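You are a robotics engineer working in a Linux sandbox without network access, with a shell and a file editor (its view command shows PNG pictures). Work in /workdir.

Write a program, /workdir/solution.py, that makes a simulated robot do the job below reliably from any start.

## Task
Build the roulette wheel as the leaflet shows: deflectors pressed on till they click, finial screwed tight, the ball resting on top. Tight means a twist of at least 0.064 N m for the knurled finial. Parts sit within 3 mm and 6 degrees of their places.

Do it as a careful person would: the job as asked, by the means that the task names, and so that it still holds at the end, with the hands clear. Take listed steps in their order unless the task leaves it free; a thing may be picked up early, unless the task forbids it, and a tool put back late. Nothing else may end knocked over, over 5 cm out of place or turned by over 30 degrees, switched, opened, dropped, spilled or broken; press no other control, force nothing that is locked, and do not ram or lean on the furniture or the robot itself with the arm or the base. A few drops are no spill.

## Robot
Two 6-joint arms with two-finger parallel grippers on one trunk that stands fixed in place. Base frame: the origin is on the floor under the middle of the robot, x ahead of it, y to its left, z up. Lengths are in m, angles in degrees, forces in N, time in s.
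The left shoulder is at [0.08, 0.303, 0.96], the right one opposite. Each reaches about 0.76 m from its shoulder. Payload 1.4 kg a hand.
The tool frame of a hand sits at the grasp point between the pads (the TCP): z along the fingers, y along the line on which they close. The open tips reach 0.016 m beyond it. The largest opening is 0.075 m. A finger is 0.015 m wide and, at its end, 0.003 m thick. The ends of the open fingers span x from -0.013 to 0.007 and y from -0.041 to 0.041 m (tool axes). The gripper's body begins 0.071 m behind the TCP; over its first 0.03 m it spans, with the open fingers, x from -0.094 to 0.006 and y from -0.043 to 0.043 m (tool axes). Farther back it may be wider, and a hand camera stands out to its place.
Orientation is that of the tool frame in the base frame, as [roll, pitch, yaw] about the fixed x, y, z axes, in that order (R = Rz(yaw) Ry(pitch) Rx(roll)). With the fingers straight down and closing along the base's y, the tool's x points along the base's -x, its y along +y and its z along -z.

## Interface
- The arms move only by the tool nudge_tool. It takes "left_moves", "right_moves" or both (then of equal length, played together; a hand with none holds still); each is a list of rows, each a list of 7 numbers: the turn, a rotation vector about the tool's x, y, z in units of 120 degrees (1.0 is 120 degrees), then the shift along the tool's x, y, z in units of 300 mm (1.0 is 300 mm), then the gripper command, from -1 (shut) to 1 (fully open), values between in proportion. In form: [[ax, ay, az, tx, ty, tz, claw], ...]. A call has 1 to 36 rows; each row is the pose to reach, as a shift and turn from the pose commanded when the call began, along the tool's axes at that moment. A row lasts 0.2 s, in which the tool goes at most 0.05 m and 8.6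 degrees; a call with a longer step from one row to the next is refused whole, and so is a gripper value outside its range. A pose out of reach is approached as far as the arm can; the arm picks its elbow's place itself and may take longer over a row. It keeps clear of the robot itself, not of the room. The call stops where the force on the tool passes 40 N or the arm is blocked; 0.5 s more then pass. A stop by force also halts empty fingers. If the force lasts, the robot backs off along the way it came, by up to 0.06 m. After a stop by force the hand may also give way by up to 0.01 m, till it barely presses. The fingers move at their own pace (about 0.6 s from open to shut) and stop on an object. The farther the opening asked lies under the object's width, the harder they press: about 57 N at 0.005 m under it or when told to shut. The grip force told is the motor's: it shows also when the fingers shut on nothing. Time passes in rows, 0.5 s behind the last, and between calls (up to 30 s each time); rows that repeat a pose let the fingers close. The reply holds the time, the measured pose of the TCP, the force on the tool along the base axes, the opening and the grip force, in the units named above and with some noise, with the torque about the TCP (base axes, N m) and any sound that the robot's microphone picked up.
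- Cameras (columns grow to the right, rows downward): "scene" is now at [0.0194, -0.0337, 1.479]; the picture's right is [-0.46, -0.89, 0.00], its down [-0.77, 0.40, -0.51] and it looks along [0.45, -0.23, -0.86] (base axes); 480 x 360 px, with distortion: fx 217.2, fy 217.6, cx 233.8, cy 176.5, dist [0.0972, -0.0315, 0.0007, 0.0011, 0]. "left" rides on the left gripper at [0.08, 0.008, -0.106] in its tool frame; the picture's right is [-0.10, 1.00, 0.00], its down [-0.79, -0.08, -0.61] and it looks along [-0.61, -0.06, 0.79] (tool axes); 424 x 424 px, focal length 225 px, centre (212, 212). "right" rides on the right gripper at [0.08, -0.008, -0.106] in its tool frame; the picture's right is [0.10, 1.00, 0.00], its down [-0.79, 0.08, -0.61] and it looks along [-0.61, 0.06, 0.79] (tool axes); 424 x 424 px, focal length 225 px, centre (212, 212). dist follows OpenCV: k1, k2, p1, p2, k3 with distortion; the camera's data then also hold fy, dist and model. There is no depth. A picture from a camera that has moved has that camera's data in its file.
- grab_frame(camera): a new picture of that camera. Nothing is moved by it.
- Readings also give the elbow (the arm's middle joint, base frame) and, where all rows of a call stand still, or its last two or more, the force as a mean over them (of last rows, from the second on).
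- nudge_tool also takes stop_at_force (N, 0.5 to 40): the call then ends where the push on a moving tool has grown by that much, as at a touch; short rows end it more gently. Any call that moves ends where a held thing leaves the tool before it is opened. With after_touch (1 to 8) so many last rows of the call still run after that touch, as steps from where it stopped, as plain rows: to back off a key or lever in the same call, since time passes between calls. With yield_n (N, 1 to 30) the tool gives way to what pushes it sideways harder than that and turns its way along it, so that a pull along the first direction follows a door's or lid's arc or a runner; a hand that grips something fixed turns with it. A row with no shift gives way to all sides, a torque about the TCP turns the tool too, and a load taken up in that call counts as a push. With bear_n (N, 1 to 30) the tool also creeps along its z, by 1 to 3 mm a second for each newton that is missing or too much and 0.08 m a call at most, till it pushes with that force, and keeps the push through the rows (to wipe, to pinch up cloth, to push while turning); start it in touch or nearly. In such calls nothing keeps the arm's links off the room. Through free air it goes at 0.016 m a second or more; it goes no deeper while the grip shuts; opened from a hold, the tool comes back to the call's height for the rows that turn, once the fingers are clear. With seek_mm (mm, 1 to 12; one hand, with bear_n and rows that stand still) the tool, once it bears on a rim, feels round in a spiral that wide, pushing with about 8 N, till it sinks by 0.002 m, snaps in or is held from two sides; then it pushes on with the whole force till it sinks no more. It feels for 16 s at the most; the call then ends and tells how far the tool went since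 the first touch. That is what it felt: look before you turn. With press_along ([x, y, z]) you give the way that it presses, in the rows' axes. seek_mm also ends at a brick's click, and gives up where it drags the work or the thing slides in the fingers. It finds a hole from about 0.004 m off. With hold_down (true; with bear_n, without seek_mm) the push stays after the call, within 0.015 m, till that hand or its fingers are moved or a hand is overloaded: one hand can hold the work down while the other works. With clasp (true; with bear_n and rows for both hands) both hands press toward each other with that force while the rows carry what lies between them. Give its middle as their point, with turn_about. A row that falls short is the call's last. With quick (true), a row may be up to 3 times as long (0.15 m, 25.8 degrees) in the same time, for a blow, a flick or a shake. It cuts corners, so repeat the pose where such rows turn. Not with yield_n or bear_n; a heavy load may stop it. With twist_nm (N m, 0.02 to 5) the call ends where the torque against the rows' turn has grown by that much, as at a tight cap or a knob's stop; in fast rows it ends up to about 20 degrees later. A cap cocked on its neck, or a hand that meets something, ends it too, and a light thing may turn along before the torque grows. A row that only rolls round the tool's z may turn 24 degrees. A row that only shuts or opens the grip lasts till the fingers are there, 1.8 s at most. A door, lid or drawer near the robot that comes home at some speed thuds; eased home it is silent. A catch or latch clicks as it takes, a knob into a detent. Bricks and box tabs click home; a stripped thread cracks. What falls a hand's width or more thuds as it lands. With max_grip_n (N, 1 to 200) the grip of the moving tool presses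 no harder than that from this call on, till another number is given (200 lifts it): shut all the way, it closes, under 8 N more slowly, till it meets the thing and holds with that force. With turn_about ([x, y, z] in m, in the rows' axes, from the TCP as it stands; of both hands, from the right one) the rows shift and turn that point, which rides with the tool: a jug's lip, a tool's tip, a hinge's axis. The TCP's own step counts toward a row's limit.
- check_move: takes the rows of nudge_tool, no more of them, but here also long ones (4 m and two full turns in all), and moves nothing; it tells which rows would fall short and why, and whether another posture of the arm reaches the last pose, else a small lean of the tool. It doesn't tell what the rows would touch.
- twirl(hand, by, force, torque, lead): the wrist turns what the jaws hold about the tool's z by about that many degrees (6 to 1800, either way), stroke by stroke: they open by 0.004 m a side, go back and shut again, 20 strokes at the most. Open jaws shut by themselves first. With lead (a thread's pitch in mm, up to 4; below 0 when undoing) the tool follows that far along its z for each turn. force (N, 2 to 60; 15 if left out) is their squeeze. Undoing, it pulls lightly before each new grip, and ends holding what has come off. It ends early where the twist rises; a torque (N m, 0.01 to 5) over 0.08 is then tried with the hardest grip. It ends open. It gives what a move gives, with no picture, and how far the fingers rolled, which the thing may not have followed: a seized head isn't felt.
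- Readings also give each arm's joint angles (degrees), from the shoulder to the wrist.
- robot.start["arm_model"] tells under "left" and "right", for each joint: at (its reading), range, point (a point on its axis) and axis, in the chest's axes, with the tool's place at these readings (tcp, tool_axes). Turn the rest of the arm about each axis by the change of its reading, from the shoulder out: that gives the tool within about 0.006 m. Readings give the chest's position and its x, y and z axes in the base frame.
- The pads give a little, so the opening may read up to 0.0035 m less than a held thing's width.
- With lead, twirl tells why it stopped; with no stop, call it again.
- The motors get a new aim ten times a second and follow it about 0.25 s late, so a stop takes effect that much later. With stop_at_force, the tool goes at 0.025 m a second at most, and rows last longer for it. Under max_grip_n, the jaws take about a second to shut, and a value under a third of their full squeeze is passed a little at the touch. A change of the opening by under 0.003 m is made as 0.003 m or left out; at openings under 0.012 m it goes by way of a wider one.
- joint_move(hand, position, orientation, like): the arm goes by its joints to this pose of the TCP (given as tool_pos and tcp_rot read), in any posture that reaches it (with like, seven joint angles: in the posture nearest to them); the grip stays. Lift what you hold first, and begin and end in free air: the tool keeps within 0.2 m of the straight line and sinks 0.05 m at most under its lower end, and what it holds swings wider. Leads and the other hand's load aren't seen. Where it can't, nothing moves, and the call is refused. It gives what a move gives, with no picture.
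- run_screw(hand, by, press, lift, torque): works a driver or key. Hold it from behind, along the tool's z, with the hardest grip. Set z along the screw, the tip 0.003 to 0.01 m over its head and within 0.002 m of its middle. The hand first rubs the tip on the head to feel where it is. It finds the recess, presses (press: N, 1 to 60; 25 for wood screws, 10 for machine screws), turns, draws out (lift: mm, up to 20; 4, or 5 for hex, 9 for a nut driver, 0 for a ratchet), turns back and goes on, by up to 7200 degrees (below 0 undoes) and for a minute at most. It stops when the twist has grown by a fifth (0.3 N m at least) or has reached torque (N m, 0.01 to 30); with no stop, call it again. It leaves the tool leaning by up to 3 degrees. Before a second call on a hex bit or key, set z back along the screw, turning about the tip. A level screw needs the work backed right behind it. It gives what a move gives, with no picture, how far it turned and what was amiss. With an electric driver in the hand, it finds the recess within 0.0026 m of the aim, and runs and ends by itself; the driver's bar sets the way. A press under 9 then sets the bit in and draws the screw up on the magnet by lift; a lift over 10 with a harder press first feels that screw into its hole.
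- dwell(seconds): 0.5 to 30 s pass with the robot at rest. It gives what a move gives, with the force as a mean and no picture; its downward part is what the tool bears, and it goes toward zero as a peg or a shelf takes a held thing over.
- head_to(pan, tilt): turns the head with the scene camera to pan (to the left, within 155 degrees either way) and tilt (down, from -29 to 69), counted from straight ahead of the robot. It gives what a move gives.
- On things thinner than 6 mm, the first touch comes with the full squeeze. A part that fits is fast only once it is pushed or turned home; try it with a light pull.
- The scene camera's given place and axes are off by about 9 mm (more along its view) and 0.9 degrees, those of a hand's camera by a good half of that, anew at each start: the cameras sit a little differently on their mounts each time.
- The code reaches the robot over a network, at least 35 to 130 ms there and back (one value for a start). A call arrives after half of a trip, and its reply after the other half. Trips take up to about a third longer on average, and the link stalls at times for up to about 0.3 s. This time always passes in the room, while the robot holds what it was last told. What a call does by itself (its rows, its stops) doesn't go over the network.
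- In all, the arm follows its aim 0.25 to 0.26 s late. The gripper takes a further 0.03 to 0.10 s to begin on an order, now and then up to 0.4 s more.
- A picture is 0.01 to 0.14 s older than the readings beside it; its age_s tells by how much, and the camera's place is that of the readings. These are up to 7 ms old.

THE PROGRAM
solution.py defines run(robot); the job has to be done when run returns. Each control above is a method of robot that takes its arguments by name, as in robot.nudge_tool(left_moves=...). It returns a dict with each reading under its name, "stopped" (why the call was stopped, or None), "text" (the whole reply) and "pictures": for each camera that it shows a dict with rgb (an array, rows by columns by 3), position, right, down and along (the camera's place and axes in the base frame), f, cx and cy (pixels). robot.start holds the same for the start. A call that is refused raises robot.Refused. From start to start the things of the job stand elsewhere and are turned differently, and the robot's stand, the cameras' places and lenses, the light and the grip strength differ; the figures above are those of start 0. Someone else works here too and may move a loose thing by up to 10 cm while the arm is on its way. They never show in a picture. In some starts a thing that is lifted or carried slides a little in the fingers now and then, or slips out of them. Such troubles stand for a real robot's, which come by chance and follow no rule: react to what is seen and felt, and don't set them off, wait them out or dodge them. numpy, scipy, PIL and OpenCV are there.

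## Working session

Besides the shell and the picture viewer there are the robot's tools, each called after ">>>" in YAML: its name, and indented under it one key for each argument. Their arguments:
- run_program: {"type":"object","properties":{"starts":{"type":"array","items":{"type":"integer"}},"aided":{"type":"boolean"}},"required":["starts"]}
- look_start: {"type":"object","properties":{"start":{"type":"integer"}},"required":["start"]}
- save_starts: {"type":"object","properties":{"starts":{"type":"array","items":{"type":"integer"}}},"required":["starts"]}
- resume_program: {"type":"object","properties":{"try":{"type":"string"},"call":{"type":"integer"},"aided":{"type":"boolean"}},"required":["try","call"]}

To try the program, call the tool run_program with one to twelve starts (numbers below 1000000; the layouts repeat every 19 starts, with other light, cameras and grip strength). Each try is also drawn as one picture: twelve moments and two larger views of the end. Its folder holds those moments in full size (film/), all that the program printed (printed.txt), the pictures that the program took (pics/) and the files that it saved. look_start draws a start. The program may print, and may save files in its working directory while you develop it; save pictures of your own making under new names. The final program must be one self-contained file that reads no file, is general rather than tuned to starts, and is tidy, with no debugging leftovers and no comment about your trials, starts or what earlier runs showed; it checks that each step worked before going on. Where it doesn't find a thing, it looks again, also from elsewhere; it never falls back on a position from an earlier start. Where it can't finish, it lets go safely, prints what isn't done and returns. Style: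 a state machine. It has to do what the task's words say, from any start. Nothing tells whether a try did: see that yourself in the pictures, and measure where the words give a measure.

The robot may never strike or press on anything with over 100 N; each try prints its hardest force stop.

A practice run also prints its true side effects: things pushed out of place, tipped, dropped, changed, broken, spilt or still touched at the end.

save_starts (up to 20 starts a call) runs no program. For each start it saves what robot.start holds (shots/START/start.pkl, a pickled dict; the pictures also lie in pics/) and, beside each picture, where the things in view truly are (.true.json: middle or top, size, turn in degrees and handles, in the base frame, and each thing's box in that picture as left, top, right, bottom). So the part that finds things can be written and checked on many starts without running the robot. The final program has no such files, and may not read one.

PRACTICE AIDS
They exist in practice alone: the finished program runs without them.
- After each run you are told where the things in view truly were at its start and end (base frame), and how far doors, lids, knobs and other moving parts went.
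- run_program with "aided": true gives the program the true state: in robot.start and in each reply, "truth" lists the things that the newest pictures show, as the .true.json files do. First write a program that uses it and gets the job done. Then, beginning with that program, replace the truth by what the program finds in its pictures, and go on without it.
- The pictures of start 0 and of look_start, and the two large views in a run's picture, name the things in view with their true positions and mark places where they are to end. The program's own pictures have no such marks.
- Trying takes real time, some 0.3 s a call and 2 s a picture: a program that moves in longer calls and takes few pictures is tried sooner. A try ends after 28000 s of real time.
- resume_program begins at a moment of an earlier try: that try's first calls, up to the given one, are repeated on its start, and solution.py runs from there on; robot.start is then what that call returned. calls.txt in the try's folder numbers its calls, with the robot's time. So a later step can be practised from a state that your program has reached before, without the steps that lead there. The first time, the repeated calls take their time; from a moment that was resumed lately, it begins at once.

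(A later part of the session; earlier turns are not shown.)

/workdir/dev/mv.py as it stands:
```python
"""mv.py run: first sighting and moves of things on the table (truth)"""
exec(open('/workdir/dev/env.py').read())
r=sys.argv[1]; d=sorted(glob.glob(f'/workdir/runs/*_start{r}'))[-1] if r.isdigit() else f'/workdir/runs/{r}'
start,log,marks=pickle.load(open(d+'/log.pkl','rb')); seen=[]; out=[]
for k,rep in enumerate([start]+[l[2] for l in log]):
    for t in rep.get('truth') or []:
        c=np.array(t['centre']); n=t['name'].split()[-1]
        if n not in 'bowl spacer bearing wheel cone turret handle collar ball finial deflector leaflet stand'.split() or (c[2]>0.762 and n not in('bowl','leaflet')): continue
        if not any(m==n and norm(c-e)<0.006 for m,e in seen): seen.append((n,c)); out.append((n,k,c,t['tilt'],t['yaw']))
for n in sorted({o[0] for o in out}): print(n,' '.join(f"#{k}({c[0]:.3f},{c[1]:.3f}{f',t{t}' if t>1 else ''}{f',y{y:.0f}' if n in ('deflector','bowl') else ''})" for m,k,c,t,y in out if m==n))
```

```bash
cd /workdir; sed -n 200,400p src/f_bench.py; cat src/h_handling.py
```

```text
        if self.calibrated:
            arm = min(self.calibrated, key=lambda arm: arm.distance(place))
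            if not self.see_bowl(self.look_at(arm, place + 0.05 * UP, 0.27, pitch=10 * DEG)):
                raise Trouble('the bowl is not where it seemed to be')
        else:
            self.arm_for(place)
            self.leaflet.place = moved(leaflet, [*(pos(self.bowl.pose) - place)[:2], 0, 0, 0, 0])
        self.bowl_found = True

    def calibrate(self, arm):
        """Finds the camera's place on the hand and the arm's errors, from looks into the bowl."""
        if arm in self.calibrated:
            return
        self.use(arm)
        centre = pos(self.bowl.pose) + 0.05 * UP
        radial, views = heading(centre - arm.chain.base), []
        for turn, pitch, distance in ((0, 10, 0.27), (-50, 10, 0.24), (50, 10, 0.24), (0, 30, 0.23)):
            goal = next(self.viewpoints(arm, centre, distance, radial + turn * DEG, pitch * DEG), None)
            if goal is not None:
                self.travel(arm, goal)
                views.append(arm.picture())
        saved, (arm.mount, score) = self.calibration.save(), fit_mount(arm.first_mount, views)
        if score < 0.4 or not all(self.see_bowl(view.without_hand()) for view in views):
            self.calibration.restore(saved)
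            self.bowl_found = False
            raise Trouble(f'the {arm.side} camera did not see the bowl where it was')
        self.calibrated.add(arm)

    # ---- finding the parts

    def masked(self, view, *without):
        """The view with all known things left out, after learning from them."""
        for thing in self.things(*without):
            if view.share_in_sight(thing) > 0.3:
                self.see(view, thing)
        for thing in self.things(*without):
            self.mask(view, thing)
        return view

    def mask(self, view, thing):
        view.cover_shape(thing.shape, thing.pose, 3 if isinstance(thing, Part) else 5)
        if thing.name == 'ball':
            view.cover_shape(STAND, raised(thing.pose, -0.01))

    def scan(self, centre, radius):
        """Masked views that between them show the table round a place."""
        cells = grid(centre[0] + steps(radius, 0.02), centre[1] + steps(radius, 0.02), [TABLE + 5 * MM])
        cells = cells[(norm(cells - centre) < radius) & (cells[:, 0] > 0.2) & (self.leaflet.local(cells)[:, 1] < -0.1)
                      & (np.minimum(*[arm.distance(cells) for arm in self.arms]) < 0.77)
                      & (clearance(cells[:, None], self.things()) > 0.015)]
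        views, unaimed = [], norm(cells - centre) < 0.47
        while len(views) < 20 and unaimed.any():
            gain = (norm(cells[unaimed, None] - cells) < 0.1) @ (1.3 - norm(cells - centre) / radius)
            if views and gain.max() < 4:
                break
            target = cells[unaimed][gain.argmax()]
            unaimed &= norm(cells - target) > 0.06
            arm = self.arm_for(target)
            goal = next((T for T in self.viewpoints(arm, target, 0.26) if T[2, 3] > TABLE + 0.08), None)
            if goal is not None:
                self.travel(arm, goal)
                view = self.masked(arm.view())
                unseen = ~(view.takes_in(cells) & view.shows(view.project(cells[:, None] + 0.01 * level(QUARTERS))).all(1))
                cells, unaimed, views = cells[unseen], unaimed[unseen], views + [view]
                trace('scan', arm.side, target, len(cells))
        return views

    def look_for_parts(self, centre, radius):
        """Looks for the parts whose places are unknown, round a place."""
        views = self.scan(centre, radius)
        for kind in KINDS.values():
            lost = [part for part in self.parts if part.kind is kind and part.place is None]
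            sightings = [(view, view.spot(kind, place)) for view in views * bool(lost)
                         for place in likely_places(view.without_hand(), kind, 8 if kind.paint is jagged else 3)]
            tried = []
            for view, found in sorted(sightings, key=lambda sighting: -sighting[1].score):
                view.recall()
                T = view.hand @ found.pose
                if (lost and found.score > kind.least and view.shows(view.project(apply(T, kind.shape.centre[None])))[0]
                        and all(norm(pos(T) - other) > 0.012 for other in tried + self.mistaken.get(kind, []))):
                    tried.append(pos(T))
                    if self.confirm(lost[-1], T, view, views):
                        lost.pop()
        if self.border is None:
            self.border = ConvexHull(np.vstack([apply(thing.pose, thing.shape.points)[:, :2]
                                                for thing in self.things()])).equations

    def confirm(self, part, T, first, views):
        """Takes a part to be where the first view seems to show it, if two more or a close one agree."""
        self.put(part, T, 0.03)
        saved = self.calibration.save()
        found = fit([(first, part.shape)], T, part.pose, self.calibration.doubt(first, part), (1.5, 1.5))
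        self.accept(first, part, found, 0)
        others = [view for view in views if view is not first and view.share_in_sight(part) > 0.6]
        votes = [self.see(view, part) for view in sorted(others, key=lambda view: norm(view.eye - part.centre))[:3]]
        trace('try', part.name, found.score, part.centre, tilt_of(part.pose) / DEG, votes)
        if votes.count(True) < 2:
            try:
                votes = 2 * [self.see(self.masked(self.close_view(first.arm, part), part), part)]
            except Trouble as trouble:
                print(f'No close look at a possible {part.name}: {trouble}')
        if votes.count(True) < 2:
            self.calibration.restore(saved)
            part.place = None
            return False
        trace('found', part.name, found.score, part.centre, tilt_of(part.pose) / DEG)
        for view in views:
            view.recall()
            self.mask(view, part)
        return True

    def put(self, part, T, shift):
        """Notes that a part lies on the table at about this pose; flat, unless it plainly leans."""
        part.inspected, part.tried = False, []
        turn = 12 * DEG if 1 < part.kind.copies < 36 else 0.1 * DEG
        if tilt_of(T) > 4 * DEG:
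            return self.calibration.put(part, T, variances([shift, shift, 3 * MM, 4 * DEG, 4 * DEG, 4 * DEG]))
        floor = part.kind.floors[abs(TABLE + part.kind.floors - T[2, 3]).argmin()]
        self.calibration.put(part, upright([*pos(T)[:2], TABLE + floor], heading(T[:, 0])), standing(shift, turn))


# ------------------------------------------------------------------------------------- handling

@dataclass
class Carry:
    """Which arm takes which part by which grasp, and the pose in which the part is to end."""
    cost: float
    part: Part = None
    arm: Arm = None
    grasp: tuple = None
    goal: np.ndarray = None
    seat: np.ndarray = None    # With a seat, the goal is in the bowl's frame; without, on the table.


class Handler(Bench):
    """Plans how to carry parts, picks them up and sets them down.

    Costs of grasps are tables like a kind's grasps: a row for each turn in which the part looks
    alike.  A part that is taken by one grasp can be left by any other in the same column.
    """
    GAP, RAIL, RELAY_COST = 6 * MM, 0.045, 0.7

    def outside(self, points):
        """How far points lie outside the part of the table that the things stood on."""
        return (points[..., :2] @ self.border[:, :2].T + self.border[:, 2]).max(-1)

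    def room(self, hands, opening, things):
        """The hand's clearance at these poses; away from the things, the table may have a rail."""
        points = apply(hands, hand_points(opening))
        body = points[:, 2 * len(FINGER.points):]
        height = body[..., 2] - TABLE
        low = height < self.RAIL
        height[low] = np.minimum(height[low], 0.03 - self.outside(body[low]))
        return np.min([clearance(points, things, 0.012), height.min(-1) - 5 * MM,
                       10 * (points[..., 2].min(-1) - TABLE)], 0)

    def grasp_costs(self, arm, part, T, lift=0.05, gap=GAP, columns=True, without=()):
        """What each grasp costs for the part at a pose and up to `lift` above; infinite if it fails."""
        hands, opening = T @ part.kind.grasps, part.kind.width + 2 * gap
        pitch, slope = np.arctan2(-hands[..., 2, 0], -hands[..., 2, 2]), abs(hands[..., 2, 1])
        usable = columns & (abs(pitch - 12 * DEG) < 52 * DEG) & (slope < 0.5)
        usable[usable] = arm.chain.slack(arm.chain.inverse(hands[usable])) > -8 * DEG
        costs = np.full(usable.shape, np.inf)
        if usable.any():
            hands, pitch, slope = hands[usable], pitch[usable], slope[usable]
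            q = arm.joints_for(np.array([hands, raised(hands, lift)]))
            slack = arm.chain.slack(q).min(0)
            room = np.where(slack > 3 * DEG, 1.0, 0.0)
            for height in (0, 0.02):
                free = room > 0
                room[free] = np.minimum(room[free], self.room(raised(hands[free], height), opening,
                                                              self.things(part, *without)))
            posture = 0.1 * abs(q[0, :, 5]) + np.maximum(25 * DEG - slack, 0) + 0.3 * arm.chain.strain(q).max(0)
            tips = apply(hands, np.array([[0, opening / 2, TIP], [0, -opening / 2, TIP]]))
            risk = 100 * np.maximum(6 * MM - room, 0) + 30 * np.maximum(self.outside(tips).max(-1), 0)
            costs[usable] = np.where(room > 0, abs(pitch) + np.maximum(-pitch, 0) + slope + posture + risk, np.inf)
        return costs + abs(part.kind.yaw) * (part.name == 'deflector') + 20 * part.kind.pinch

    def lying_on(self, part):
        """The loose parts that cover some of this one."""
        points = apply(part.pose, part.shape.points)
        return [other for other in self.loose(part)
                if other.askew and other.centre[2] > part.centre[2] and other.hides(points, part.centre + UP).any()]

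    def take_costs(self, arm, part, without=()):
        costs = np.full(part.kind.grasps.shape[:2], np.inf)
        if part.carrier is arm:
            costs[part.grasp] = 0
        elif part.carrier not in self.arms and set(self.lying_on(part)) <= set(without):
            costs = self.grasp_costs(arm, part, part.pose, without=without)
            for line in part.tried:
                costs += 2 * ((part.pose @ part.kind.grasps)[..., :3, 1] @ line) ** 6
        return costs

    def seat_costs(self, arm, part, seat):
        kind = part.kind
        costs = 2 * self.grasp_costs(arm, part, self.bowl.pose @ raised(seat, kind.drop),
                                     SPINDLE_TOP + 0.025 - kind.seat - kind.drop, 4 * MM)
        if part.name == 'deflector':
            costs[:, kind.yaw != 0] = np.inf
        if part.name == 'finial':
            stroke = np.isfinite(costs).sum(0)
            costs += np.where(stroke > 6, 25 / np.maximum(stroke, 1), np.inf)
        return costs

    def plan_fitting(self, part, seat, takes, gives):
        """The best way to carry a part straight to its seat."""
        carries = []
        for arm in self.arms:
            totals = takes[arm].min(0) + gives[arm].min(0)
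            column = totals.argmin()
            i, j = takes[arm][:, column].argmin(), gives[arm][:, column].argmin()
            carries.append(Carry(totals[column], part, arm, (i, column), seat @ part.kind.turns[j - i], seat))
        return min(carries, key=lambda carry: carry.cost)

    def free_spots(self, part):
        """Poses on the table with room round them, in no order."""
        centre = pos(self.bowl.pose)
        spots = self.random.permutation(grid(centre[0] + steps(0.6, 0.015), centre[1] + steps(0.6, 0.015), [TABLE]))
        spots = spots[(self.outside(spots) < 0.01 - part.kind.radius)
                      & (norm(spots - part.centre) > part.kind.radius + 0.04)]
        discs = spots[:, None] + 5 * MM * UP + (part.kind.radius + 8 * MM) * np.vstack(
            [size * level(np.arange(16) * math.pi / 8) for size in (0, 0.35, 0.7, 1)])
        spots = spots[clearance(discs, self.things(part)) > 0.012]
        return upright(spots, self.random.uniform(0, part.kind.period, len(spots)))

    def plan_relay(self, part, takes, gives=None):
        """The best way to set a part down flat elsewhere, and to go on from there to its seat."""
        def onward(T):
            if gives is None:
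                return norm(pos(T) - pos(part.pose))
            costs = [(self.grasp_costs(arm, part, T, columns=worthwhile(gives[arm])).min(0) + gives[arm].min(0)).min()
                     for arm in self.arms]
            return min(*costs, 20 + 10 * norm(pos(T) - pos(self.bowl.pose)))

        def worthwhile(costs):
            return costs.min(0) < costs.min() + 0.8

        best, tried = Carry(np.inf), 0
        for T in self.free_spots(part)[:250]:
            for arm in self.arms:
                puts = self.grasp_costs(arm, part, T, columns=worthwhile(takes[arm]))
                totals = takes[arm].min(0) + puts.min(0) + self.RELAY_COST + 0.5 * (arm not in self.calibrated)
                column = totals.argmin()
                if totals[column] < best.cost:
                    i, j = takes[arm][:, column].argmin(), puts[:, column].argmin()
                    carry = Carry(totals[column] + onward(T), part, arm, (i, column), T @ part.kind.turns[j - i])
                    best, tried = min(best, carry, key=lambda carry: carry.cost), tried + 1
            if tried > (25 if best.cost < 20 else 60):
                break
        return best

    def plan(self, parts, seats):
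        """The best next carry that brings one of the parts to one of the seats, or nearer to it."""
        takes = {part: {arm: self.take_costs(arm, part) for arm in self.arms} for part in parts}
        gives = [{arm: self.seat_costs(arm, parts[0], seat) for arm in self.arms} for seat in seats]
        best = min([Carry(np.inf)] + [self.plan_fitting(part, seat, takes[part], give) for part in parts
                                      for seat, give in zip(seats, gives) if not part.askew or part.carrier is self.bowl],
                   key=lambda carry: carry.cost)

        def least(costs):
            return min(table.min() for table in costs.values())

        part, give = min(parts, key=lambda part: least(takes[part])), min(gives, key=least, default=None)
        if np.isfinite(least(takes[part])) and (
                give is None or best.cost > least(takes[part]) + least(give) + 2 * self.RELAY_COST):
            best = min(best, self.plan_relay(part, takes[part], give), key=lambda carry: carry.cost)
        return best

    def in_the_way(self, parts):
        """A loose part without which one of these could be gripped."""
        for part in parts:
            loose = sorted(self.loose(part), key=lambda other: norm(other.centre - part.centre) - other.kind.radius)
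            for without in [[other] for other in loose[:4]] + [loose[:2], loose[:4]]:
                if any(np.isfinite(self.take_costs(arm, part, without)).any() for arm in self.arms):
                    yield without[0]

    # ---- doing

    def inspect(self, part):
        """Looks closely at a part and at what stands round it; tells whether it is there."""
        arm = self.arm_for(part.centre)
        for turn in (0, 50, -50):
            view = self.close_view(arm, part, turn * DEG)
            if view.share_in_sight(self.bowl) > 0.4:
                self.check_bowl(view)
            if self.see(view, part) and (part.name != 'wheel' or green_pocket(view, part.pose) is not None):
                self.suspects += [other for other in self.loose(part) if view.share_in_sight(other) > 0.8
                                  and not self.see(view, other) and not other.inspected
                                  and norm(other.centre - part.centre) < 0.08 + other.kind.radius]
                return True
        return False

    def pick(self, carry):
        """Grips the part and lifts it."""
        arm, part, kind = carry.arm, carry.part, carry.part.kind
        grasp, above = kind.grasps[carry.grasp], kind.height - kind.lows[0] + 8 * MM
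        part.inspected = False
        part.tried.append((part.pose @ grasp)[:3, 1])
        self.calibrate(arm)
        self.travel(arm, raised(part.pose @ grasp, above + 0.03))
        arm.set_opening(kind.width + 2 * self.GAP + 3 * MM)
        for height in (above, 4 * MM, 0):
            if not self.see(arm.view(), part) and height > 4 * MM:
                self.suspects.append(part)
                raise Trouble(f'the {part.name} does not show under the hand')
            arm.settle(raised(part.pose @ grasp, height), within=0.8 * MM + height / 5)
            trace('settled', gap(arm.pose, raised(part.pose @ grasp, height)) / spread(MM, DEG))
        self.see(arm.view(), part)
        arm.set_opening(0, max_grip_n=200)
        step = gap(inv(arm.pose) @ part.pose, inv(grasp))
        trace('gripped', arm.opening / MM, arm.reply[arm.side + '_gripper_force'], step / spread(MM, DEG))
        if abs(arm.opening + MM - kind.width) > 4 * MM:
            arm.set_opening(max(arm.opening, kind.width) + 2 * self.GAP)
            self.suspects.append(part)
            raise Trouble(f'the fingers did not close on the {part.name}')
        if part.askew:
            self.leads.append(pos(part.pose))
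        lift = TABLE + SPINDLE_TOP + 0.01 - part.pose[2, 3] if part.carrier else 0.04
        part.carrier, part.grasp, arm.held = arm, carry.grasp, part
        part.place = part.gripped = moved(inv(grasp), step * [1, 0, 1, 0, 1, 0])
        arm.rise(lift)
        self.check_grip(arm)

    def check_grip(self, arm):
        if arm.opening < arm.held.kind.width - 6 * MM:
            part, arm.held = arm.held, None
            self.lose(part)
            raise Trouble(f'the {part.name} slipped out of the fingers')

    def lose(self, part):
        self.leads.append(pos(part.pose) * [1, 1, 0] + TABLE * UP)
        part.carrier = part.place = None

    def release(self, arm, gap):
        part, arm.held = arm.held, None
        arm.set_opening(arm.opening + 2 * gap)
        part.hand_over(self.bowl)

    def set_down(self, carry):
        arm, part = carry.arm, carry.part
        self.see_held(arm.view())
        T = carry.goal @ inv(part.place)
        self.travel(arm, raised(T, 0.04))
        self.check_grip(arm)
        arm.settle(raised(T, 0.012), within=2 * MM)
        for depth in (3 * MM, 8 * MM, 13 * MM):
            arm.line(raised(T, -depth), touching=True)
            trace('down', gap(arm.pose, T) / spread(MM, DEG), arm.force)
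            if arm.pose[2, 3] > T[2, 3] - depth + 3 * MM:
                break
        arm.rise(0, touching=True)
        self.release(arm, self.GAP)
        self.put(part, upright(pos(part.pose), heading(part.pose[:, 0])), 3 * MM)
        arm.rise(part.kind.height + 0.02)
```

```bash
cd /workdir; cat src/k_fitting.py src/z_machine.py; cat dev/dbg.py; cat mk.sh
```

```text
# -------------------------------------------------------------------------------------- fitting

class Fitter(Handler):
    """Fits the held part into the bowl.  Heights count from the part's goal."""
    TWIST, TWIST_GRIP, THREAD_PITCH = 0.11, 16, 1 * MM
    AIMS = np.array(5 * [(0, 0)] + [(1.5, 0), (-1.5, 0), (0, 1.5), (0, -1.5), (3, 0), (-3, 0)]) * MM

    def hand_at(self, carry, height, aside=0.0):
        return pose(height * UP + aside) @ self.bowl.pose @ carry.goal @ inv(carry.part.place)

    def offset(self, carry):
        return pos(carry.part.pose) - pos(self.bowl.pose @ carry.goal)

    def look(self, carry):
        """Where the part is from its goal, by sight."""
        self.check_grip(carry.arm)
        view = carry.arm.view()
        self.see_held(view)
        self.check_bowl(view)
        return self.offset(carry)

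    def align(self, carry, height, within):
        self.look(carry)
        carry.arm.settle(self.hand_at(carry, height), within)
        trace('aligned', height / MM, gap(carry.arm.pose, self.hand_at(carry, height)) / spread(MM, DEG))

    def approach(self, carry):
        kind = carry.part.kind
        self.travel(carry.arm, self.hand_at(carry, max(SPINDLE_TOP, kind.gate) + 0.025 - kind.seat))
        self.align(carry, kind.gate - kind.seat + 0.012, 1.2 * MM)

    def lower(self, carry, height, aside=0.0, **options):
        """Lowers the part, which the soft arm does gently; gives the height at which it then is."""
        carry.arm.line(self.hand_at(carry, height, aside), touching=True, **options)
        trace('lower', height / MM, self.offset(carry) / MM, carry.arm.force, carry.arm.sounds, carry.arm.reply['stopped'])
        return self.offset(carry)[2]

    def feel(self, carry, radius):
        """Rubs the part round in a spiral, with the push that it has; gives the height as above."""
        arm, u = carry.arm, np.arange(1, 33) / 32
        spiral = radius * np.minimum(u / 0.8, (1 - u) / 0.1).clip(0, 1)[:, None] * level(u * 8 * math.pi)
        arm.send(pose(pos(arm.command) + spiral, axes(arm.command)), touching=True)
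        trace('feel', self.offset(carry) / MM, arm.force, arm.sounds)
        return self.offset(carry)[2]

    def dabs(self, carry):
        """Dabs the part onto its peg or spindle again and again; yields how far it sank and missed the aim.

        The camera cannot tell how far off the part is, but where it rests on the top, that is known.
        """
        arm, part, gate = carry.arm, carry.part, carry.part.kind.gate - carry.part.kind.seat
        self.look(carry)
        for count, (along, across) in enumerate(self.AIMS):
            aim = along * unit(np.cross(arm.pose[:3, 1], -UP)) + across * arm.pose[:3, 1]
            arm.dab(self.hand_at(carry, gate, aim))
            sunk = gate - self.look(carry)[2]
            trace('dab', count, self.offset(carry) / MM, aim / MM, arm.force)
            if sunk < (0 if count else 3.3 * MM):
                ray = pos(part.place) - pos(arm.mount)
                shift = pose(ray * sunk / (arm.pose[2, :3] @ ray))
                part.place, part.gripped = shift @ part.place, shift @ part.gripped
            trace('rests', self.offset(carry) / MM)
            yield sunk, norm((self.offset(carry) - aim)[:2])
            self.lower(carry, gate + 5 * MM, self.offset(carry) * [1, 1, 0])
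        raise Trouble(f'the {part.name} did not go on')

    def engage(self, carry):
        for sunk, _ in self.dabs(carry):
            if sunk > 3.3 * MM:
                return

    def withdraw(self, carry, gap=4 * MM):
        arm = carry.arm
        arm.rise(0, touching=True)
        self.release(arm, gap)
        arm.rise(max(SPINDLE_TOP + TABLE + TIP + 0.015 - arm.pose[2, 3], 0.035))

    def press_on(self, carry):
        """Presses a deflector onto its peg till it clicks."""
        carry.arm.sounds = ''
        for sunk, miss in self.dabs(carry):
            aside = self.offset(carry) * [1, 1, 0]
            for force in (8, 14, 22) if miss < 2 * MM or sunk > 3.3 * MM else ():
                self.lower(carry, 0, aside, push=-force * UP)
                if carry.arm.sounds:
                    return self.withdraw(carry, 3 * MM)

    def slide_on(self, carry):
        """Slides a ring down the spindle, as far as the hand can go."""
        kind, aside = carry.part.kind, 0.0
        self.engage(carry)
        while self.offset(carry)[2] > kind.drop + 2.5 * MM:
            before = self.offset(carry)[2]
            target = max(before - 0.02, kind.drop - 4 * MM)
            if self.lower(carry, target, aside) > max(target + 4 * MM, kind.drop + 2.5 * MM):
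                if self.feel(carry, 3 * MM) > before - 2 * MM:
                    break
                aside = self.offset(carry) * [1, 1, 0]
        self.withdraw(carry)

    def stroke_ends(self, carry):
        """How far the hand can swing about the spindle, anticlockwise and clockwise."""
        arm, angles = carry.arm, np.arange(-200, 201, 5) * DEG
        hands = self.bowl.pose @ upright((0, 0, 0), angles) @ carry.goal @ inv(carry.part.place)
        barred = angles[(arm.reaches(hands) < 8 * DEG) | (self.room(hands, 0.036, self.things()) < 3 * MM)]
        return (min(barred[barred > 0].min(initial=4) - 5 * DEG, 100 * DEG),
                max(barred[barred < 0].max(initial=-4) + 5 * DEG, -100 * DEG))

    def swing_round(self, carry, start, end, height, **options):
        """Swings the hand about the spindle; gives the angle at which it then is."""
        arm, first = carry.arm, self.hand_at(carry, 0)

        def commands(u):
            turns = upright((0, 0, 0), start + u * (end - start))
            hands = raised(self.bowl.pose @ turns @ inv(self.bowl.pose) @ first, height)
            return arm.chain.forward(arm.joints_for(hands) + arm.sag)

        arm.send(arm.eased(commands), **options)
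        return heading((inv(self.bowl.pose) @ arm.pose @ inv(first) @ self.bowl.pose)[:, 0])

    def screw_on(self, carry):
        """Screws the finial down, stroke by stroke, till it takes the twist."""
        arm, part = carry.arm, carry.part
        self.engage(carry)
        (back, forth), angle, turned, firm = self.stroke_ends(carry), 0.0, 0.0, 0
        trace('ends', back / DEG, forth / DEG)
        start = self.offset(carry)[2]
        while turned < 9 * 2 * math.pi:
            height = start - min(self.THREAD_PITCH * turned / (2 * math.pi), 6 * MM)
            reached = self.swing_round(carry, angle, forth, height - 3 * MM, touching=True, twist_nm=self.TWIST)
            turned += angle - reached
            firm = firm + 1 if arm.reply['stopped'] else 0
            trace('stroke', angle / DEG, reached / DEG, turned / DEG, self.offset(carry) / MM, arm.force, arm.reply[arm.side + '_ft_torque'], arm.reply['stopped'], arm.sounds)
            if firm > 1 and turned > 5 * 2 * math.pi:
                return self.withdraw(carry)
            arm.set_opening(part.kind.width + 9 * MM)
            angle = self.swing_round(carry, reached, back, height)
            arm.settle(self.bowl.pose @ upright((0, 0, 0), angle) @ inv(self.bowl.pose) @ self.hand_at(carry, height),
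                       1.2 * MM)
            arm.set_opening(0, max_grip_n=self.TWIST_GRIP)
        self.withdraw(carry)
        raise Trouble('the finial did not get tight')

    def lay_on(self, carry):
        """Lays the ball into the finial's cup."""
        self.align(carry, 4 * MM, 0.5 * MM)
        self.align(carry, 4 * MM, 0.5 * MM)
        self.lower(carry, -3 * MM)
        self.withdraw(carry, 5 * MM)

    def seen_height(self, arm, part, seat):
        """How far above its seat a part shows, on the seat's axis; None if it does not show there."""
        view = self.look_at(arm, pos(self.bowl.pose @ seat), 0.17, pitch=12 * DEG)
        self.check_bowl(view)
        T, best = self.bowl.pose @ seat, (0.25, None)
        for height in np.arange(0, part.kind.gate - part.kind.seat + 8 * MM, 8 * MM):
            shifts = grid(steps(MM, 0.5 * MM), steps(MM, 0.5 * MM), steps(4 * MM, 0.5 * MM))
            edges = view.outline(part.shape, raised(T, height), self.things(part))
            scores = view.score_shifts(edges, raised(T, height), shifts, 0.7)
            if scores.max() > best[0]:
                best = scores.max(), height + shifts[scores.argmax(), 2]
        trace('height', part.name, best[0], best[1] and best[1] / MM)
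        return best[1]


# ---------------------------------------------------------------------------- the state machine

State = Enum('State', 'START FIND_BOWL SURVEY CHOOSE SEARCH INSPECT PICK SET_DOWN FIT VERIFY RECOVER FINISH END')


class Builder(Fitter):
    """Each state is the method of its name, and gives the next state."""
    ORDER = 'spacer', 'bearing', 'wheel', 'cone', 'turret', 'cross', 'collar', 'finial', 'ball'
    MOST_TROUBLES, MOST_CARRIES = 8, 12

    def __init__(self, robot):
        super().__init__(robot)
        pegs = [('deflector', PEG_RADIUS * level(angle)) for angle in QUARTERS]
        self.todo = [(KINDS[name], pose(place + KINDS[name].seat * UP))
                     for name, place in pegs + [(name, 0) for name in self.ORDER]]
        self.fitted = []
        self.carry = None
        self.troubles = self.carries = self.searches = 0

    def run(self):
        state = State.START
        while state is not State.END:
            trace('STATE', state.name, len(self.todo), self.arms[0].reply['clock'])
            try:
                state = getattr(self, 'on_' + state.name.lower())()
            except (Trouble, self.robot.Refused) as trouble:
                print(f'{state.name}: {trouble}')
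                self.troubles += 1
                state = State.END if state is State.FINISH else State.RECOVER
        print('Not done: ' + ', '.join(kind.name for kind, _ in self.todo) if self.todo else 'The wheel is built.')

    def on_start(self):
        self.park()
        return State.FIND_BOWL

    def on_find_bowl(self):
        self.find_bowl()
        return State.SURVEY if self.border is None else State.CHOOSE

    def on_survey(self):
        self.look_for_parts(pos(self.bowl.pose), 0.56)
        return State.CHOOSE

    def seats(self, kind):
        return [seat for other, seat in self.todo if other is kind]

    def options(self, kind):
        """Carries in their order of rank: to lay flat what leans, for the next step, to clear its way."""
        for arm in self.arms:
            if arm.held:
                if arm.held.kind is kind and self.troubles < 2:
                    yield self.plan([arm.held], self.seats(kind))
                yield self.plan([arm.held], [])
                raise Trouble(f'no place for the {arm.held.name}')
        for part in self.loose():
            if part in self.suspects:
                yield Carry(np.inf, part)
        for part in self.loose():
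            if part.askew:
                yield self.plan([part], self.seats(part.kind))
        wanted = [part for part in self.things(self.bowl, self.leaflet, *self.fitted) if part.kind is kind]
        if wanted:
            yield self.plan(wanted, self.seats(kind))
        for part in wanted:
            if not part.inspected:
                yield Carry(np.inf, part)
        for other in self.in_the_way(wanted):
            yield self.plan([other], [])

    def on_choose(self):
        if not self.todo or self.carries > self.MOST_CARRIES:
            return State.FINISH
        if self.leads and not any(arm.held for arm in self.arms):
            return State.SEARCH
        self.carry = carry = next((carry for carry in self.options(self.todo[0][0]) if carry.part), None)
        if carry is None:
            return State.SEARCH
        trace('carry', carry.part.name, carry.cost, carry.arm and carry.arm.side, carry.arm and (carry.part.kind.pitch[carry.grasp[1]] / DEG), 'seat' if carry.seat is not None else 'table', None if carry.goal is None else pos(carry.goal))
        if carry.part.carrier in self.arms:
            return State.SET_DOWN if carry.seat is None else State.FIT
        return State.PICK if carry.part.inspected else State.INSPECT

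    def on_search(self):
        """Looks for missing parts where they may have got to, or else everywhere."""
        if self.leads:
            place = self.leads.pop()
            if any(part.place is None for part in self.parts):
                self.look_for_parts(place, 0.15)
            return State.CHOOSE
        self.searches += 1
        if self.searches > 1:
            self.mistaken.clear()
        return State.SURVEY if self.searches < 4 else State.FINISH

    def on_inspect(self):
        part = self.carry.part
        self.suspects = [other for other in self.suspects if other is not part]
        part.inspected = len(part.tried) < 4 and self.inspect(part)
        if not part.inspected:
            print(f'The {part.name} is not where it seemed to be.')
            self.mistaken.setdefault(part.kind, []).append(pos(part.pose))
            self.lose(part)
        return State.CHOOSE

    def on_pick(self):
        self.carries += 1
        self.pick(self.carry)
        return State.SET_DOWN if self.carry.seat is None else State.FIT

    def on_set_down(self):
        self.set_down(self.carry)
        return State.CHOOSE

    def on_fit(self):
        self.approach(self.carry)
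        way = {'deflector': self.press_on, 'finial': self.screw_on, 'ball': self.lay_on}
        way.get(self.carry.part.name, self.slide_on)(self.carry)
        return State.VERIFY

    def on_verify(self):
        part, seat = self.carry.part, self.carry.seat
        part.place = self.carry.goal
        height = self.seen_height(self.carry.arm, part, seat)
        self.fitted.append(part)
        self.todo = [step for step in self.todo if step[1] is not seat]
        self.troubles = self.carries = self.searches = 0
        return State.CHOOSE

    def on_recover(self):
        if self.troubles > self.MOST_TROUBLES:
            return State.FINISH
        if self.working:
            self.working.rise(max(TABLE + SPINDLE_TOP + 0.05 - self.working.pose[2, 3], 0))
        return State.CHOOSE if self.bowl_found else State.FIND_BOWL

    def on_finish(self):
        self.use(None)
        return State.END


def run(robot):
    Builder(robot).run()

import pickle, time, traceback
np.set_printoptions(linewidth=200,suppress=True,precision=2)
class Rec:
    def __init__(s,robot): s.r=robot; s.start=robot.start; s.Refused=robot.Refused; s.log=[]; s.pics=0; s.marks=[]
    def __getattr__(s,name):
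        def call(**kw):
            try: rep=getattr(s.r,name)(**kw)
            except s.Refused as e: s.log.append((name,kw,{'refused':str(e)},None)); raise
            if name!='grab_frame': rep={k:v for k,v in rep.items() if k!='pictures'}
            s.log.append((name,kw,rep,None))
            if name=='grab_frame': rep['pictures'][kw['camera']]['call']=len(s.log)
            if rep.get('heard'): print('   HEARD',rep['heard'],'call',len(s.log))
            if rep.get('stopped'): print('   STOPPED',str(rep['stopped'])[:80],'call',len(s.log))
            return rep
        return call
_print=print
_LOG=open('log.txt','w')
def print(*a): _print(*a,file=_LOG,flush=True)
def show_truth(robot,name):
    T=[r for n,kw,r,_ in robot.log if n=='grab_frame'][-1].get('truth') or []; bw=[t for t in T if 'bowl' in t['name']]
    for t in T:
        if name in t['name'] and bw and norm(np.subtract(t['centre'],bw[0]['centre'])[:2])<0.15:
            B=upright([*bw[0]['centre'][:2],TABLE],bw[0]['yaw']*DEG); print('  TRUTH',t['name'],(np.array(t['centre'])-pos(B))@axes(B)*1e3,'yaw',t['yaw']-bw[0]['yaw'],'tilt',t['tilt'])
_verify=Builder.on_verify
def _v(self):
    name=self.carry.part.name; r=_verify(self); show_truth(self.robot,name); return r
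Builder.on_verify=_v
_accept=Bench.accept
def _a(self,view,thing,found,*a,**k):
    ROBOT.marks.append((view.call,thing.name,view.camera,thing.pose,found.pose,found.score)); global _CALL; _CALL=view.call
    r=_accept(self,view,thing,found,*a,**k); _CALL=None; return r
Bench.accept=_a; _CALL=None
_held=Bench.see_held
def _h(self,view,*a,**k):
    p=view.arm.held; T=p.pose; r=_held(self,view,*a,**k); ROBOT.marks.append((view.call,p.name,view.camera,T,p.pose,0.0)); return r
Bench.see_held=_h
_init=HandView.__init__
def _i(self,arm,picture): _init(self,arm,picture); self.call=picture.get('call',0)
HandView.__init__=_i
def trace(*items):
    if items[0]=='STATE': items+=('cpu',int(time.process_time()))
    print(*[f'{x:.2f}' if isinstance(x,float) else x for x in items],f'#{_CALL or len(ROBOT.log)}')
def run(robot):
    global ROBOT,B
    ROBOT=Rec(robot); B=Builder(ROBOT)
    try: B.run()
    except Exception: print(traceback.format_exc()); _print(traceback.format_exc()[-400:])
    _print('left',[k.name for k,_ in B.todo],'cpu',int(time.process_time()))
    pickle.dump((robot.start,ROBOT.log,ROBOT.marks),open('log.pkl','wb'))
#!/bin/bash
# usage: mk.sh [dev files...]   builds solution.py
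cd /workdir
cat src/[a-z]_*.py > solution.py
for f in "$@"; do cat dev/$f.py >> solution.py; done
python3 -m py_compile solution.py && wc -l solution.py
```

```bash
cd /workdir; ls runs | tail -8; ls runs/036*; cat dev/lg.sh dev/sm.py dev/ov.py dev/rp.py dev/env.py; python3 dev/sm.py 036 | cut -c1-260
```

```text
035_start18
035_start5
036_start0
036_start11
036_start14
036_start15
036_start5
036_start8
runs/036_start0:
calls.txt
film
film.png
log.pkl
log.txt
pics
printed.txt
solution.py

runs/036_start11:
calls.txt
film
film.png
log.pkl
log.txt
pics
printed.txt
solution.py

runs/036_start14:
calls.txt
film
film.png
log.pkl
log.txt
pics
printed.txt
solution.py

runs/036_start15:
calls.txt
film
film.png
log.pkl
log.txt
pics
printed.txt
solution.py

runs/036_start5:
calls.txt
film
film.png
log.pkl
log.txt
pics
printed.txt
solution.py

runs/036_start8:
calls.txt
film
film.png
log.pkl
log.txt
pics
printed.txt
solution.py
#!/bin/bash
# lg.sh start from to [regex]
d=$(ls -d /workdir/runs/*start$1 | tail -1); [ -d /workdir/runs/$1 ] && d=/workdir/runs/$1
awk -v a=$2 -v b=$3 '{n=split($0,x,"#"); if (n>1) k=x[n]+0; if (k>=a && k<=b) print}' $d/log.txt | grep -E "${4:-.}" | sed -E 's/ +/ /g; s/\[ /[/g' | cut -c1-${W:-150}
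"""sm.py runprefix: compact summary of each run's log"""
import sys,glob,re,os
for d in sorted(glob.glob(f'/workdir/runs/{sys.argv[1]}*'),key=lambda d:(d.split('/')[-1][:3],int(d.split('start')[-1]))):
    if not os.path.exists(d+'/log.txt'): continue
    L=open(d+'/log.txt').read().split('\n'); out=[]; dabs=0; carry=''
    for l in L:
        w=l.split()
        if not w: continue
        if w[0]=='carry': carry=f"{w[1][:4]}{'' if len(w)<6 else '/'+w[3][0]+w[4].split('.')[0]}"
        elif w[0]=='dab': dabs+=1
        elif w[0]=='STATE':
            if dabs: out[-1]+=f'x{dabs}'; dabs=0
            if w[1]=='FIT': out.append(carry)
            elif w[1]=='SET_DOWN': out.append('('+carry+')')
            elif w[1] in('SEARCH','SURVEY','FIND_BOWL'): out.append(w[1][:4]+w[-1])
        elif w[0] in ('STOPPED','Traceback') or w[0].endswith(':') or w[0] in('The','No','Not'): out.append('<'+l.strip()[:90]+'>')
        elif w[0]=='HEARD' and 'snap' not in l and 'click' not in l: out.append('<'+l.strip()[:50]+'>')
    print(os.path.basename(d),' '.join(out))
"""ov.py run size call[:name][@] ... : overlay sheet; red prior, green found; size>0 zooms on the thing (half width px)"""
exec(open('/workdir/dev/env.py').read())
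import os
r=sys.argv[1]; d=sorted(glob.glob(f'/workdir/runs/*_start{r}'))[-1] if r.isdigit() else f'/workdir/runs/{r}'
start,log,marks=pickle.load(open(d+'/log.pkl','rb'))
if os.path.exists(d+'/marks.pkl'): marks=pickle.load(open(d+'/marks.pkl','rb'))
half=int(sys.argv[2]); L=[]; S=400
for a in sys.argv[3:]:
    bare=a.endswith('@'); a=a.rstrip('@'); n,_,name=a.partition(':'); n=int(n)
    while log[n-1][0]!='grab_frame': n-=1
    p=list(log[n-1][2]['pictures'].values())[0]; M=[m for m in marks or [] if m[0]==n and name in m[1]]
    c=np.array([212.,212]); h=212
    if half:
        h=half; c=np.array([218.,180])
        if M:
            v=View(p['rgb'],M[0][2],p['f'],(p['cx']-.5,p['cy']-.5)); sh=BOWL if M[0][1]=='bowl' else KINDS[M[0][1]].shape
            if M[0][1]!='bowl': c=v.project(apply(M[0][4],sh.centre[None]))[0]
    s=S/2/h; A=np.array([[-s,0,S/2+s*c[0]],[0,-s,S/2+s*c[1]]])
    im=cv2.warpAffine(np.uint8(255*(p['rgb'][...,::-1]/255)**0.8),A,(S,S),flags=cv2.INTER_CUBIC)
    for m in [] if bare else M:
        v=View(p['rgb'],m[2],p['f'],(p['cx']-.5,p['cy']-.5)); sh=BOWL if m[1]=='bowl' else KINDS[m[1]].shape
        for T,col in ((m[3],(0,0,255)),(m[4],(0,255,0))):
            for u in v.trace(v.outline(sh,T),T)[0]@A[:,:2].T+A[:,2]: cv2.circle(im,tuple(np.int32(np.round(u))),1 if s>2 else 0,col,-1)
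    cv2.putText(im,f'{n} '+' '.join(f'{m[1][:4]}{m[5]:.2f}' for m in M),(3,15),0,0.5,(0,255,255)); L.append(im)
sheet(L,min(4,len(L)))
"""replay(run, upto): runs the run's own program on its logged replies; returns the namespace"""
import pickle,os,sys,glob
class Stop(BaseException): pass
class Fake:
    class Refused(Exception): pass
    def __init__(s,start,log,upto): s.start=start; s.log=log; s.k=0; s.upto=upto
    def __getattr__(s,name):
        def call(**kw):
            if s.k>=min(s.upto,len(s.log)): raise Stop()
            n,_,rep,_=s.log[s.k]; s.k+=1
            assert n==name,(n,name,s.k)
            if 'refused' in rep: raise s.Refused(rep['refused'])
            return rep
        return call
def rundir(r): return sorted(glob.glob(f'/workdir/runs/*_start{r}'))[-1] if str(r).isdigit() else f'/workdir/runs/{r}'
def replay(run,upto=10**9):
    d=rundir(run); start,log,_=pickle.load(open(d+'/log.pkl','rb'))
    src=open(d+'/solution.py').read(); src=src[:src.index('import pickle, time')]+open('/workdir/dev/dbg.py').read()
    w='/tmp/rp/'+os.path.basename(d); os.makedirs(w,exist_ok=True); os.chdir(w); ns={'__name__':'__main__'}; exec(compile(src,'sol','exec'),ns)
    try: ns['run'](Fake(start,log,upto))
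    except Stop: pass
    os.chdir('/workdir'); return ns
if __name__=='__main__':
    ns=replay(sys.argv[1],int(sys.argv[2]) if len(sys.argv)>2 else 10**9); d=rundir(sys.argv[1])
    pickle.dump(ns['ROBOT'].marks,open(d+'/marks.pkl','wb')); os.system(f'cp /tmp/rp/{os.path.basename(d)}/log.txt {d}/log2.txt')
import glob,pickle,json,sys,time
for _f in sorted(glob.glob('/workdir/src/[a-y]_*.py')): exec(compile(open(_f).read(),_f,'exec'))
np.set_printoptions(linewidth=200,suppress=True,precision=2)
def canvas(view,s=1): return cv2.resize(np.uint8(view.image[...,::-1]),None,fx=s,fy=s,interpolation=cv2.INTER_CUBIC)
def draw(im,view,shape,T,s=1,col=(0,255,0),others=(),r=0,every=2.5):
    e=view.outline(shape,T,others,every)
    for u in view.trace(e,T)[0]: cv2.circle(im,tuple(np.int32(np.round((u+0.5)*s-0.5))),r,col,-1)
def sheet(L,n,name='z'):
    L=list(L); L+=[np.zeros_like(L[0])]*(-len(L)%n)
    cv2.imwrite(f'/workdir/pics/{name}.png',np.vstack([np.hstack(L[k:k+n]) for k in range(0,len(L),n)]))
036_start0 FIND#4 SURV#14 <STOPPED stopped in row 7 (right hand): the held thing left the tool; the commanded pose  c> <PICK: the deflector slipped out of the fingers> SEAR#81 defl/r9x2 defl/r17x1 (defl/l9) defl/r1x1 defl/r41x3 spac/r5x1 bear/r5x1 whee/r21 <FI
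036_start5 FIND#4 SURV#14 defl/r13x1 defl/r17x1 defl/r21x1 SEAR#167 SURV#167 SEAR#197 SURV#197 (defl/r41) defl/r1x1 spac/r5x1 bear/r5x1 whee/r25x1 <The cone is not where it seemed to be.> SEAR#437 cone/r1x1 turr/r1x1 cros/r25x1 coll/r1x1 fini/r29 <STOPPED stop
036_start8 FIND#4 SURV#14 defl/r17x1 defl/r25x1 (defl/r21) defl/r1x1 SEAR#194 SURV#194 SEAR#231 SURV#231 <PICK: the turret does not show under the hand> <PICK: the turret does not show under the hand> (turr/r-3) <SET_DOWN: something is in the way of the right 
036_start11 FIND#4 SURV#14 (cone/r5) SEAR#99 (turr/r37) SEAR#130 defl/r1x1 defl/r13x1 defl/r17x2 <PICK: the deflector does not show under the hand> <PICK: the deflector does not show under the hand> (defl/l1) defl/r1x1 spac/r5x1 bear/r5x1 whee/r21 <FIT: the bo
036_start14 FIND#4 SURV#14 defl/r1x1 <PICK: the deflector does not show under the hand> <PICK: the deflector does not show under the hand> defl/r33x2 defl/r1x2 <PICK: the deflector does not show under the hand> (defl/r1) defl/r1x2 spac/r5x1 bear/r5x1 whee/r9x1
036_start15 FIND#4 SURV#14 defl/r1x2 defl/r1x2 defl/r17x1 defl/r-7x1 spac/r5x1 bear/r5x1 whee/r21x1 cone/r1x1 turr/r1x1 cros/r1x1 coll/r1x1 SEAR#462 SURV#462 SEAR#494 SURV#494 SEAR#521 SURV#521 SEAR#547 <Not done: finial, ball>
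```

```bash
cd /workdir; W=130 dev/lg.sh 15 0 70 'try|found|scan' ; echo; W=130 dev/lg.sh 15 460 500 'try|found|scan|STATE|carry'; python3 dev/mv.py 15 | cut -c1-200 | head -30
```

```text
scan right [0.41 -0.6 0.74] 545 #16
scan right [0.33 -0.14 0.74] 319 #18
scan right [0.23 -0.58 0.74] 271 #22
scan right [0.43 0.08 0.74] 213 #24
scan right [0.25 -0.82 0.74] 124 #26
scan right [0.21 -0.24 0.74] 93 #28
scan right [0.51 -0.42 0.74] 78 #30
scan right [0.51 -0.34 0.74] 68 #32
scan right [0.47 -0.48 0.74] 63 #34
scan right [0.47 -0.28 0.74] 59 #36
scan right [0.21 -0.72 0.74] 50 #38
try wheel 0.92 [0.42 -0.72 0.75] 0.14 [True, True] #38
found wheel 0.92 [0.42 -0.72 0.75] 0.14 #38
try cone 1.36 [0.3 -0.12 0.75] 0.01 [True] #38
found cone 1.36 [0.3 -0.12 0.75] 0.01 #40
try turret 1.20 [0.5 -0.01 0.75] 0.00 [True, True] #40
found turret 1.20 [0.5 -0.01 0.75] 0.00 #40
try finial 0.76 [0.15 -0.98 0.75] 28.84 [] #40
try finial 0.67 [0.54 -0.18 0.74] 91.25 [True] #44
found finial 0.67 [0.54 -0.18 0.74] 92.57 #48
try bearing 1.01 [0.27 -0.68 0.74] 0.01 [True, True] #48
found bearing 1.01 [0.27 -0.68 0.74] 0.01 #48
try collar 1.29 [0.39 0.04 0.74] 0.00 [] #48
found collar 1.29 [0.39 0.04 0.74] 0.00 #50
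try ball 1.62 [0.27 -0.6 0.75] 0.00 [True] #50
found ball 1.62 [0.27 -0.6 0.75] 0.00 #53
try spacer 1.28 [0.31 -0.56 0.74] 0.00 [] #53
found spacer 1.28 [0.31 -0.56 0.74] 0.01 #55
try cross 0.87 [0.5 -0.18 0.74] 0.01 [True] #55
found cross 0.87 [0.5 -0.18 0.74] 0.01 #59
try deflector 0.69 [0.42 -0.08 0.74] 0.01 [True, True] #59
found deflector 0.69 [0.42 -0.08 0.74] 0.01 #59
try deflector 0.63 [0.56 -0.08 0.74] 0.01 [True, True] #59
found deflector 0.63 [0.56 -0.08 0.74] 0.01 #59
try deflector 0.65 [0.58 -0.19 0.74] 0.00 [True, True] #59
found deflector 0.65 [0.58 -0.19 0.74] 0.00 #59
try deflector 0.54 [0.33 0.05 0.74] 0.01 [True] #59
found deflector 0.54 [0.33 0.05 0.74] 0.01 #61

STATE CHOOSE 2 700.90 cpu 108 #460
carry finial inf None None table None #460
STATE INSPECT 2 700.90 cpu 109 #460
STATE CHOOSE 2 705.70 cpu 109 #462
STATE SEARCH 2 705.70 cpu 111 #462
STATE SURVEY 2 705.70 cpu 111 #462
scan right [0.33 -0.14 0.74] 525 #464
scan right [0.37 -0.62 0.74] 302 #466
scan right [0.45 -0.04 0.74] 227 #468
scan right [0.47 -0.72 0.74] 156 #470
scan right [0.21 -0.56 0.74] 118 #472
scan right [0.51 -0.4 0.74] 114 #474
scan right [0.21 -0.24 0.74] 87 #476
scan right [0.49 -0.46 0.74] 86 #478
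scan right [0.53 -0.34 0.74] 84 #480
scan right [0.47 -0.28 0.74] 83 #482
scan right [0.23 -0.82 0.74] 67 #484
scan right [0.23 -0.64 0.74] 65 #486
scan right [0.55 -0.68 0.74] 61 #488
scan right [0.41 -0.52 0.74] 61 #490
scan right [0.55 -0.6 0.74] 61 #492
scan right [0.29 -0.6 0.74] 57 #494
STATE CHOOSE 2 763.10 cpu 116 #494
STATE SEARCH 2 763.10 cpu 118 #494
STATE SURVEY 2 763.10 cpu 118 #494
scan right [0.41 -0.6 0.74] 541 #496
scan right [0.33 -0.14 0.74] 314 #498
ball #0(0.295,-0.596)
bearing #0(0.298,-0.679) #280(0.375,-0.380)
bowl #0(0.375,-0.380,y-90)
collar #0(0.407,0.037)
cone #0(0.325,-0.126)
deflector #0(0.575,-0.087,y179) #0(0.440,-0.081,y49) #0(0.352,0.048,y-29) #8(0.599,-0.192,y121)
finial #0(0.551,-0.179,t90)
handle #0(0.514,-0.181)
leaflet #0(0.673,-0.481)
spacer #0(0.338,-0.559) #245(0.375,-0.380)
stand #0(0.295,-0.596)
turret #0(0.523,-0.015)
wheel #0(0.444,-0.718)
```

```bash
cd /workdir; cat dev/ds.py dev/only_survey.py; cat layouts.txt | head -40 | cut -c1-220; ls shots | head -30
```

```text
"""collects accept() marks with labels from the truth"""
exec(open('/workdir/dev/env.py').read())
import os
def collect(pattern):
    out=[]
    for d in sorted(glob.glob('/workdir/runs/'+pattern)):
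        if not os.path.exists(d+'/log.pkl'): continue
        start,log,marks=pickle.load(open(d+'/log.pkl','rb'))
        if os.path.exists(d+'/marks.pkl'): marks=pickle.load(open(d+'/marks.pkl','rb'))
        for call,name,cam,prior,found,score in marks:
            if name not in KINDS or not score or log[call-1][0]!='grab_frame': continue
            r=log[call-1][2]; p=list(r['pictures'].values())[0]
            c=apply(found,KINDS[name].shape.centre[None])[0]
            T=[t for t in r['truth'] if {'cross':'handle'}.get(name,name)==t['name'].split()[-1]]
            err=min([norm((c-t['centre'])[:2]) for t in T],default=1)
            out.append(dict(run=os.path.basename(d),call=call,name=name,cam=cam,T=found,score=score,err=err,pic=p,c=c))
    return out
def viewof(m): p=m['pic']; return View(p['rgb'],m['cam'],p['f'],(p['cx']-.5,p['cy']-.5))
def crop(m,S=130,k=2.2,text=''):
    v=viewof(m); u=v.project(m['c']); h=k*v.focal*KINDS[m['name']].shape.reach/norm(v.eye-m['c']); s=S/2/h
    im=cv2.warpAffine(np.uint8(255*(m['pic']['rgb'][...,::-1]/255)**0.8),np.array([[-s,0,S/2+s*u[0]],[0,-s,S/2+s*u[1]]]),(S,S),flags=cv2.INTER_CUBIC)
    cv2.putText(im,text,(2,12),0,0.42,(0,255,0) if m['err']<0.025 else (0,0,255)); return im
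Builder.on_choose=lambda self: State.END
--- 0 [-27.3, 59.6] [0.3164, 0.3472, 0.9707] [0.1586, -0.5402, 1.0134] [0.0, -0.0, 0.9599]
  roulette bowl        [0.434, -0.383, 0.797] [0.278, 0.278, 0.124] yaw -90.0 tilt 0 
  white spacer         [0.35, -0.636, 0.741] [0.022, 0.022, 0.012] yaw 166.0 tilt 0 
  ball bearing         [0.315, -0.682, 0.74] [0.03, 0.03, 0.01] yaw -172.0 tilt 0 
  numbered wheel       [0.505, -0.65, 0.752] [0.17, 0.17, 0.034] yaw -94.0 tilt 0 
  wooden cone          [0.319, -0.162, 0.749] [0.098, 0.098, 0.028] yaw -94.0 tilt 0 
  brass turret         [0.41, -0.05, 0.747] [0.036, 0.036, 0.025] yaw 104.0 tilt 0 
  cross handle         [0.44, -0.15, 0.74] [0.071, 0.071, 0.011] yaw 177.0 tilt 0 
  red collar           [0.562, -0.026, 0.738] [0.02, 0.02, 0.007] yaw -53.0 tilt 0 
  roulette ball        [0.35, -0.57, 0.753] [0.016, 0.016, 0.016] yaw -119.0 tilt 0 
  knurled finial       [0.581, -0.119, 0.747] [0.026, 0.026, 0.024] yaw -111.0 tilt 0 
  diamond deflector    [0.468, -0.038, 0.74] [0.025, 0.012, 0.01] yaw 63.0 tilt 0 
  diamond deflector    [0.504, 0.044, 0.74] [0.025, 0.012, 0.01] yaw 151.0 tilt 0 
  ball stand           [0.35, -0.57, 0.741] [0.032, 0.032, 0.012] yaw -119.0 tilt 0 
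  brown chip carrier   [0.556, 0.67, 0.87] [0.166, 0.11, 0.271] yaw -60.0 tilt 0 {'handles': [[0.556, 0.67, 1.0]]}
--- 1 [-33.4, 50.5] [0.3171, 0.3484, 0.9717] [0.2485, -0.3834, 0.9726] [-0.0001, 0.0, 0.96]
  roulette bowl        [0.393, -0.383, 0.797] [0.278, 0.278, 0.124] yaw -93.0 tilt 0 
  white spacer         [0.325, -0.644, 0.741] [0.022, 0.022, 0.012] yaw -124.0 tilt 0 
  numbered wheel       [0.45, -0.681, 0.752] [0.17, 0.17, 0.034] yaw -89.0 tilt 0 
  wooden cone          [0.556, -0.096, 0.755] [0.098, 0.098, 0.028] yaw 133.0 tilt 7 
  brass turret         [0.492, 0.017, 0.747] [0.036, 0.036, 0.025] yaw -102.0 tilt 0 
  cross handle         [0.532, -0.16, 0.741] [0.071, 0.071, 0.011] yaw -102.0 tilt 0 
  red collar           [0.507, 0.053, 0.738] [0.02, 0.02, 0.007] yaw 150.0 tilt 0 
  roulette ball        [0.262, -0.577, 0.753] [0.016, 0.016, 0.016] yaw -104.0 tilt 0 
  knurled finial       [0.385, -0.049, 0.747] [0.026, 0.026, 0.024] yaw -178.0 tilt 0 
  diamond deflector    [0.459, -0.181, 0.74] [0.025, 0.012, 0.01] yaw -84.0 tilt 0 
  diamond deflector    [0.411, -0.189, 0.74] [0.025, 0.012, 0.01] yaw -124.0 tilt 0 
  diamond deflector    [0.393, 0.051, 0.74] [0.025, 0.012, 0.01] yaw 53.0 tilt 0 
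  diamond deflector    [0.374, -0.143, 0.74] [0.025, 0.012, 0.01] yaw 102.0 tilt 0 
  ball stand           [0.262, -0.577, 0.741] [0.032, 0.032, 0.012] yaw -104.0 tilt 0 
  price card           [0.528, 0.625, 0.96] [0.07, 0.032, 0.04] yaw -62.0 tilt 0 
  brown chip carrier   [0.506, 0.67, 0.87] [0.166, 0.11, 0.271] yaw -60.0 tilt 0 {'handles': [[0.506, 0.67, 1.0]]}
--- 2 [8.7, 60.0] [0.2934, 0.2641, 1.0299] [0.2944, -0.413, 0.9707] [0.0001, -0.0, 0.9599]
  roulette bowl        [0.535, 0.002, 0.797] [0.278, 0.278, 0.124] yaw -45.0 tilt 0 
  white spacer         [0.703, -0.256, 0.741] [0.022, 0.022, 0.012] yaw 141.0 tilt 0 
  ball bearing         [0.602, -0.245, 0.74] [0.03, 0.03, 0.01] yaw 100.0 tilt 0 
  numbered wheel       [0.789, -0.128, 0.752] [0.17, 0.17, 0.034] yaw -52.0 tilt 0 
  wooden cone          [0.316, 0.107, 0.749] [0.098, 0.098, 0.028] yaw -19.0 tilt 0 
  brass turret         [0.508, 0.237, 0.747] [0.036, 0.036, 0.025] yaw -134.0 tilt 0 
  cross handle         [0.447, 0.208, 0.74] [0.071, 0.071, 0.011] yaw -48.0 tilt 0 
0
1
10
11
12
13
14
15
16
17
18
2
3
4
5
6
7
8
9
```

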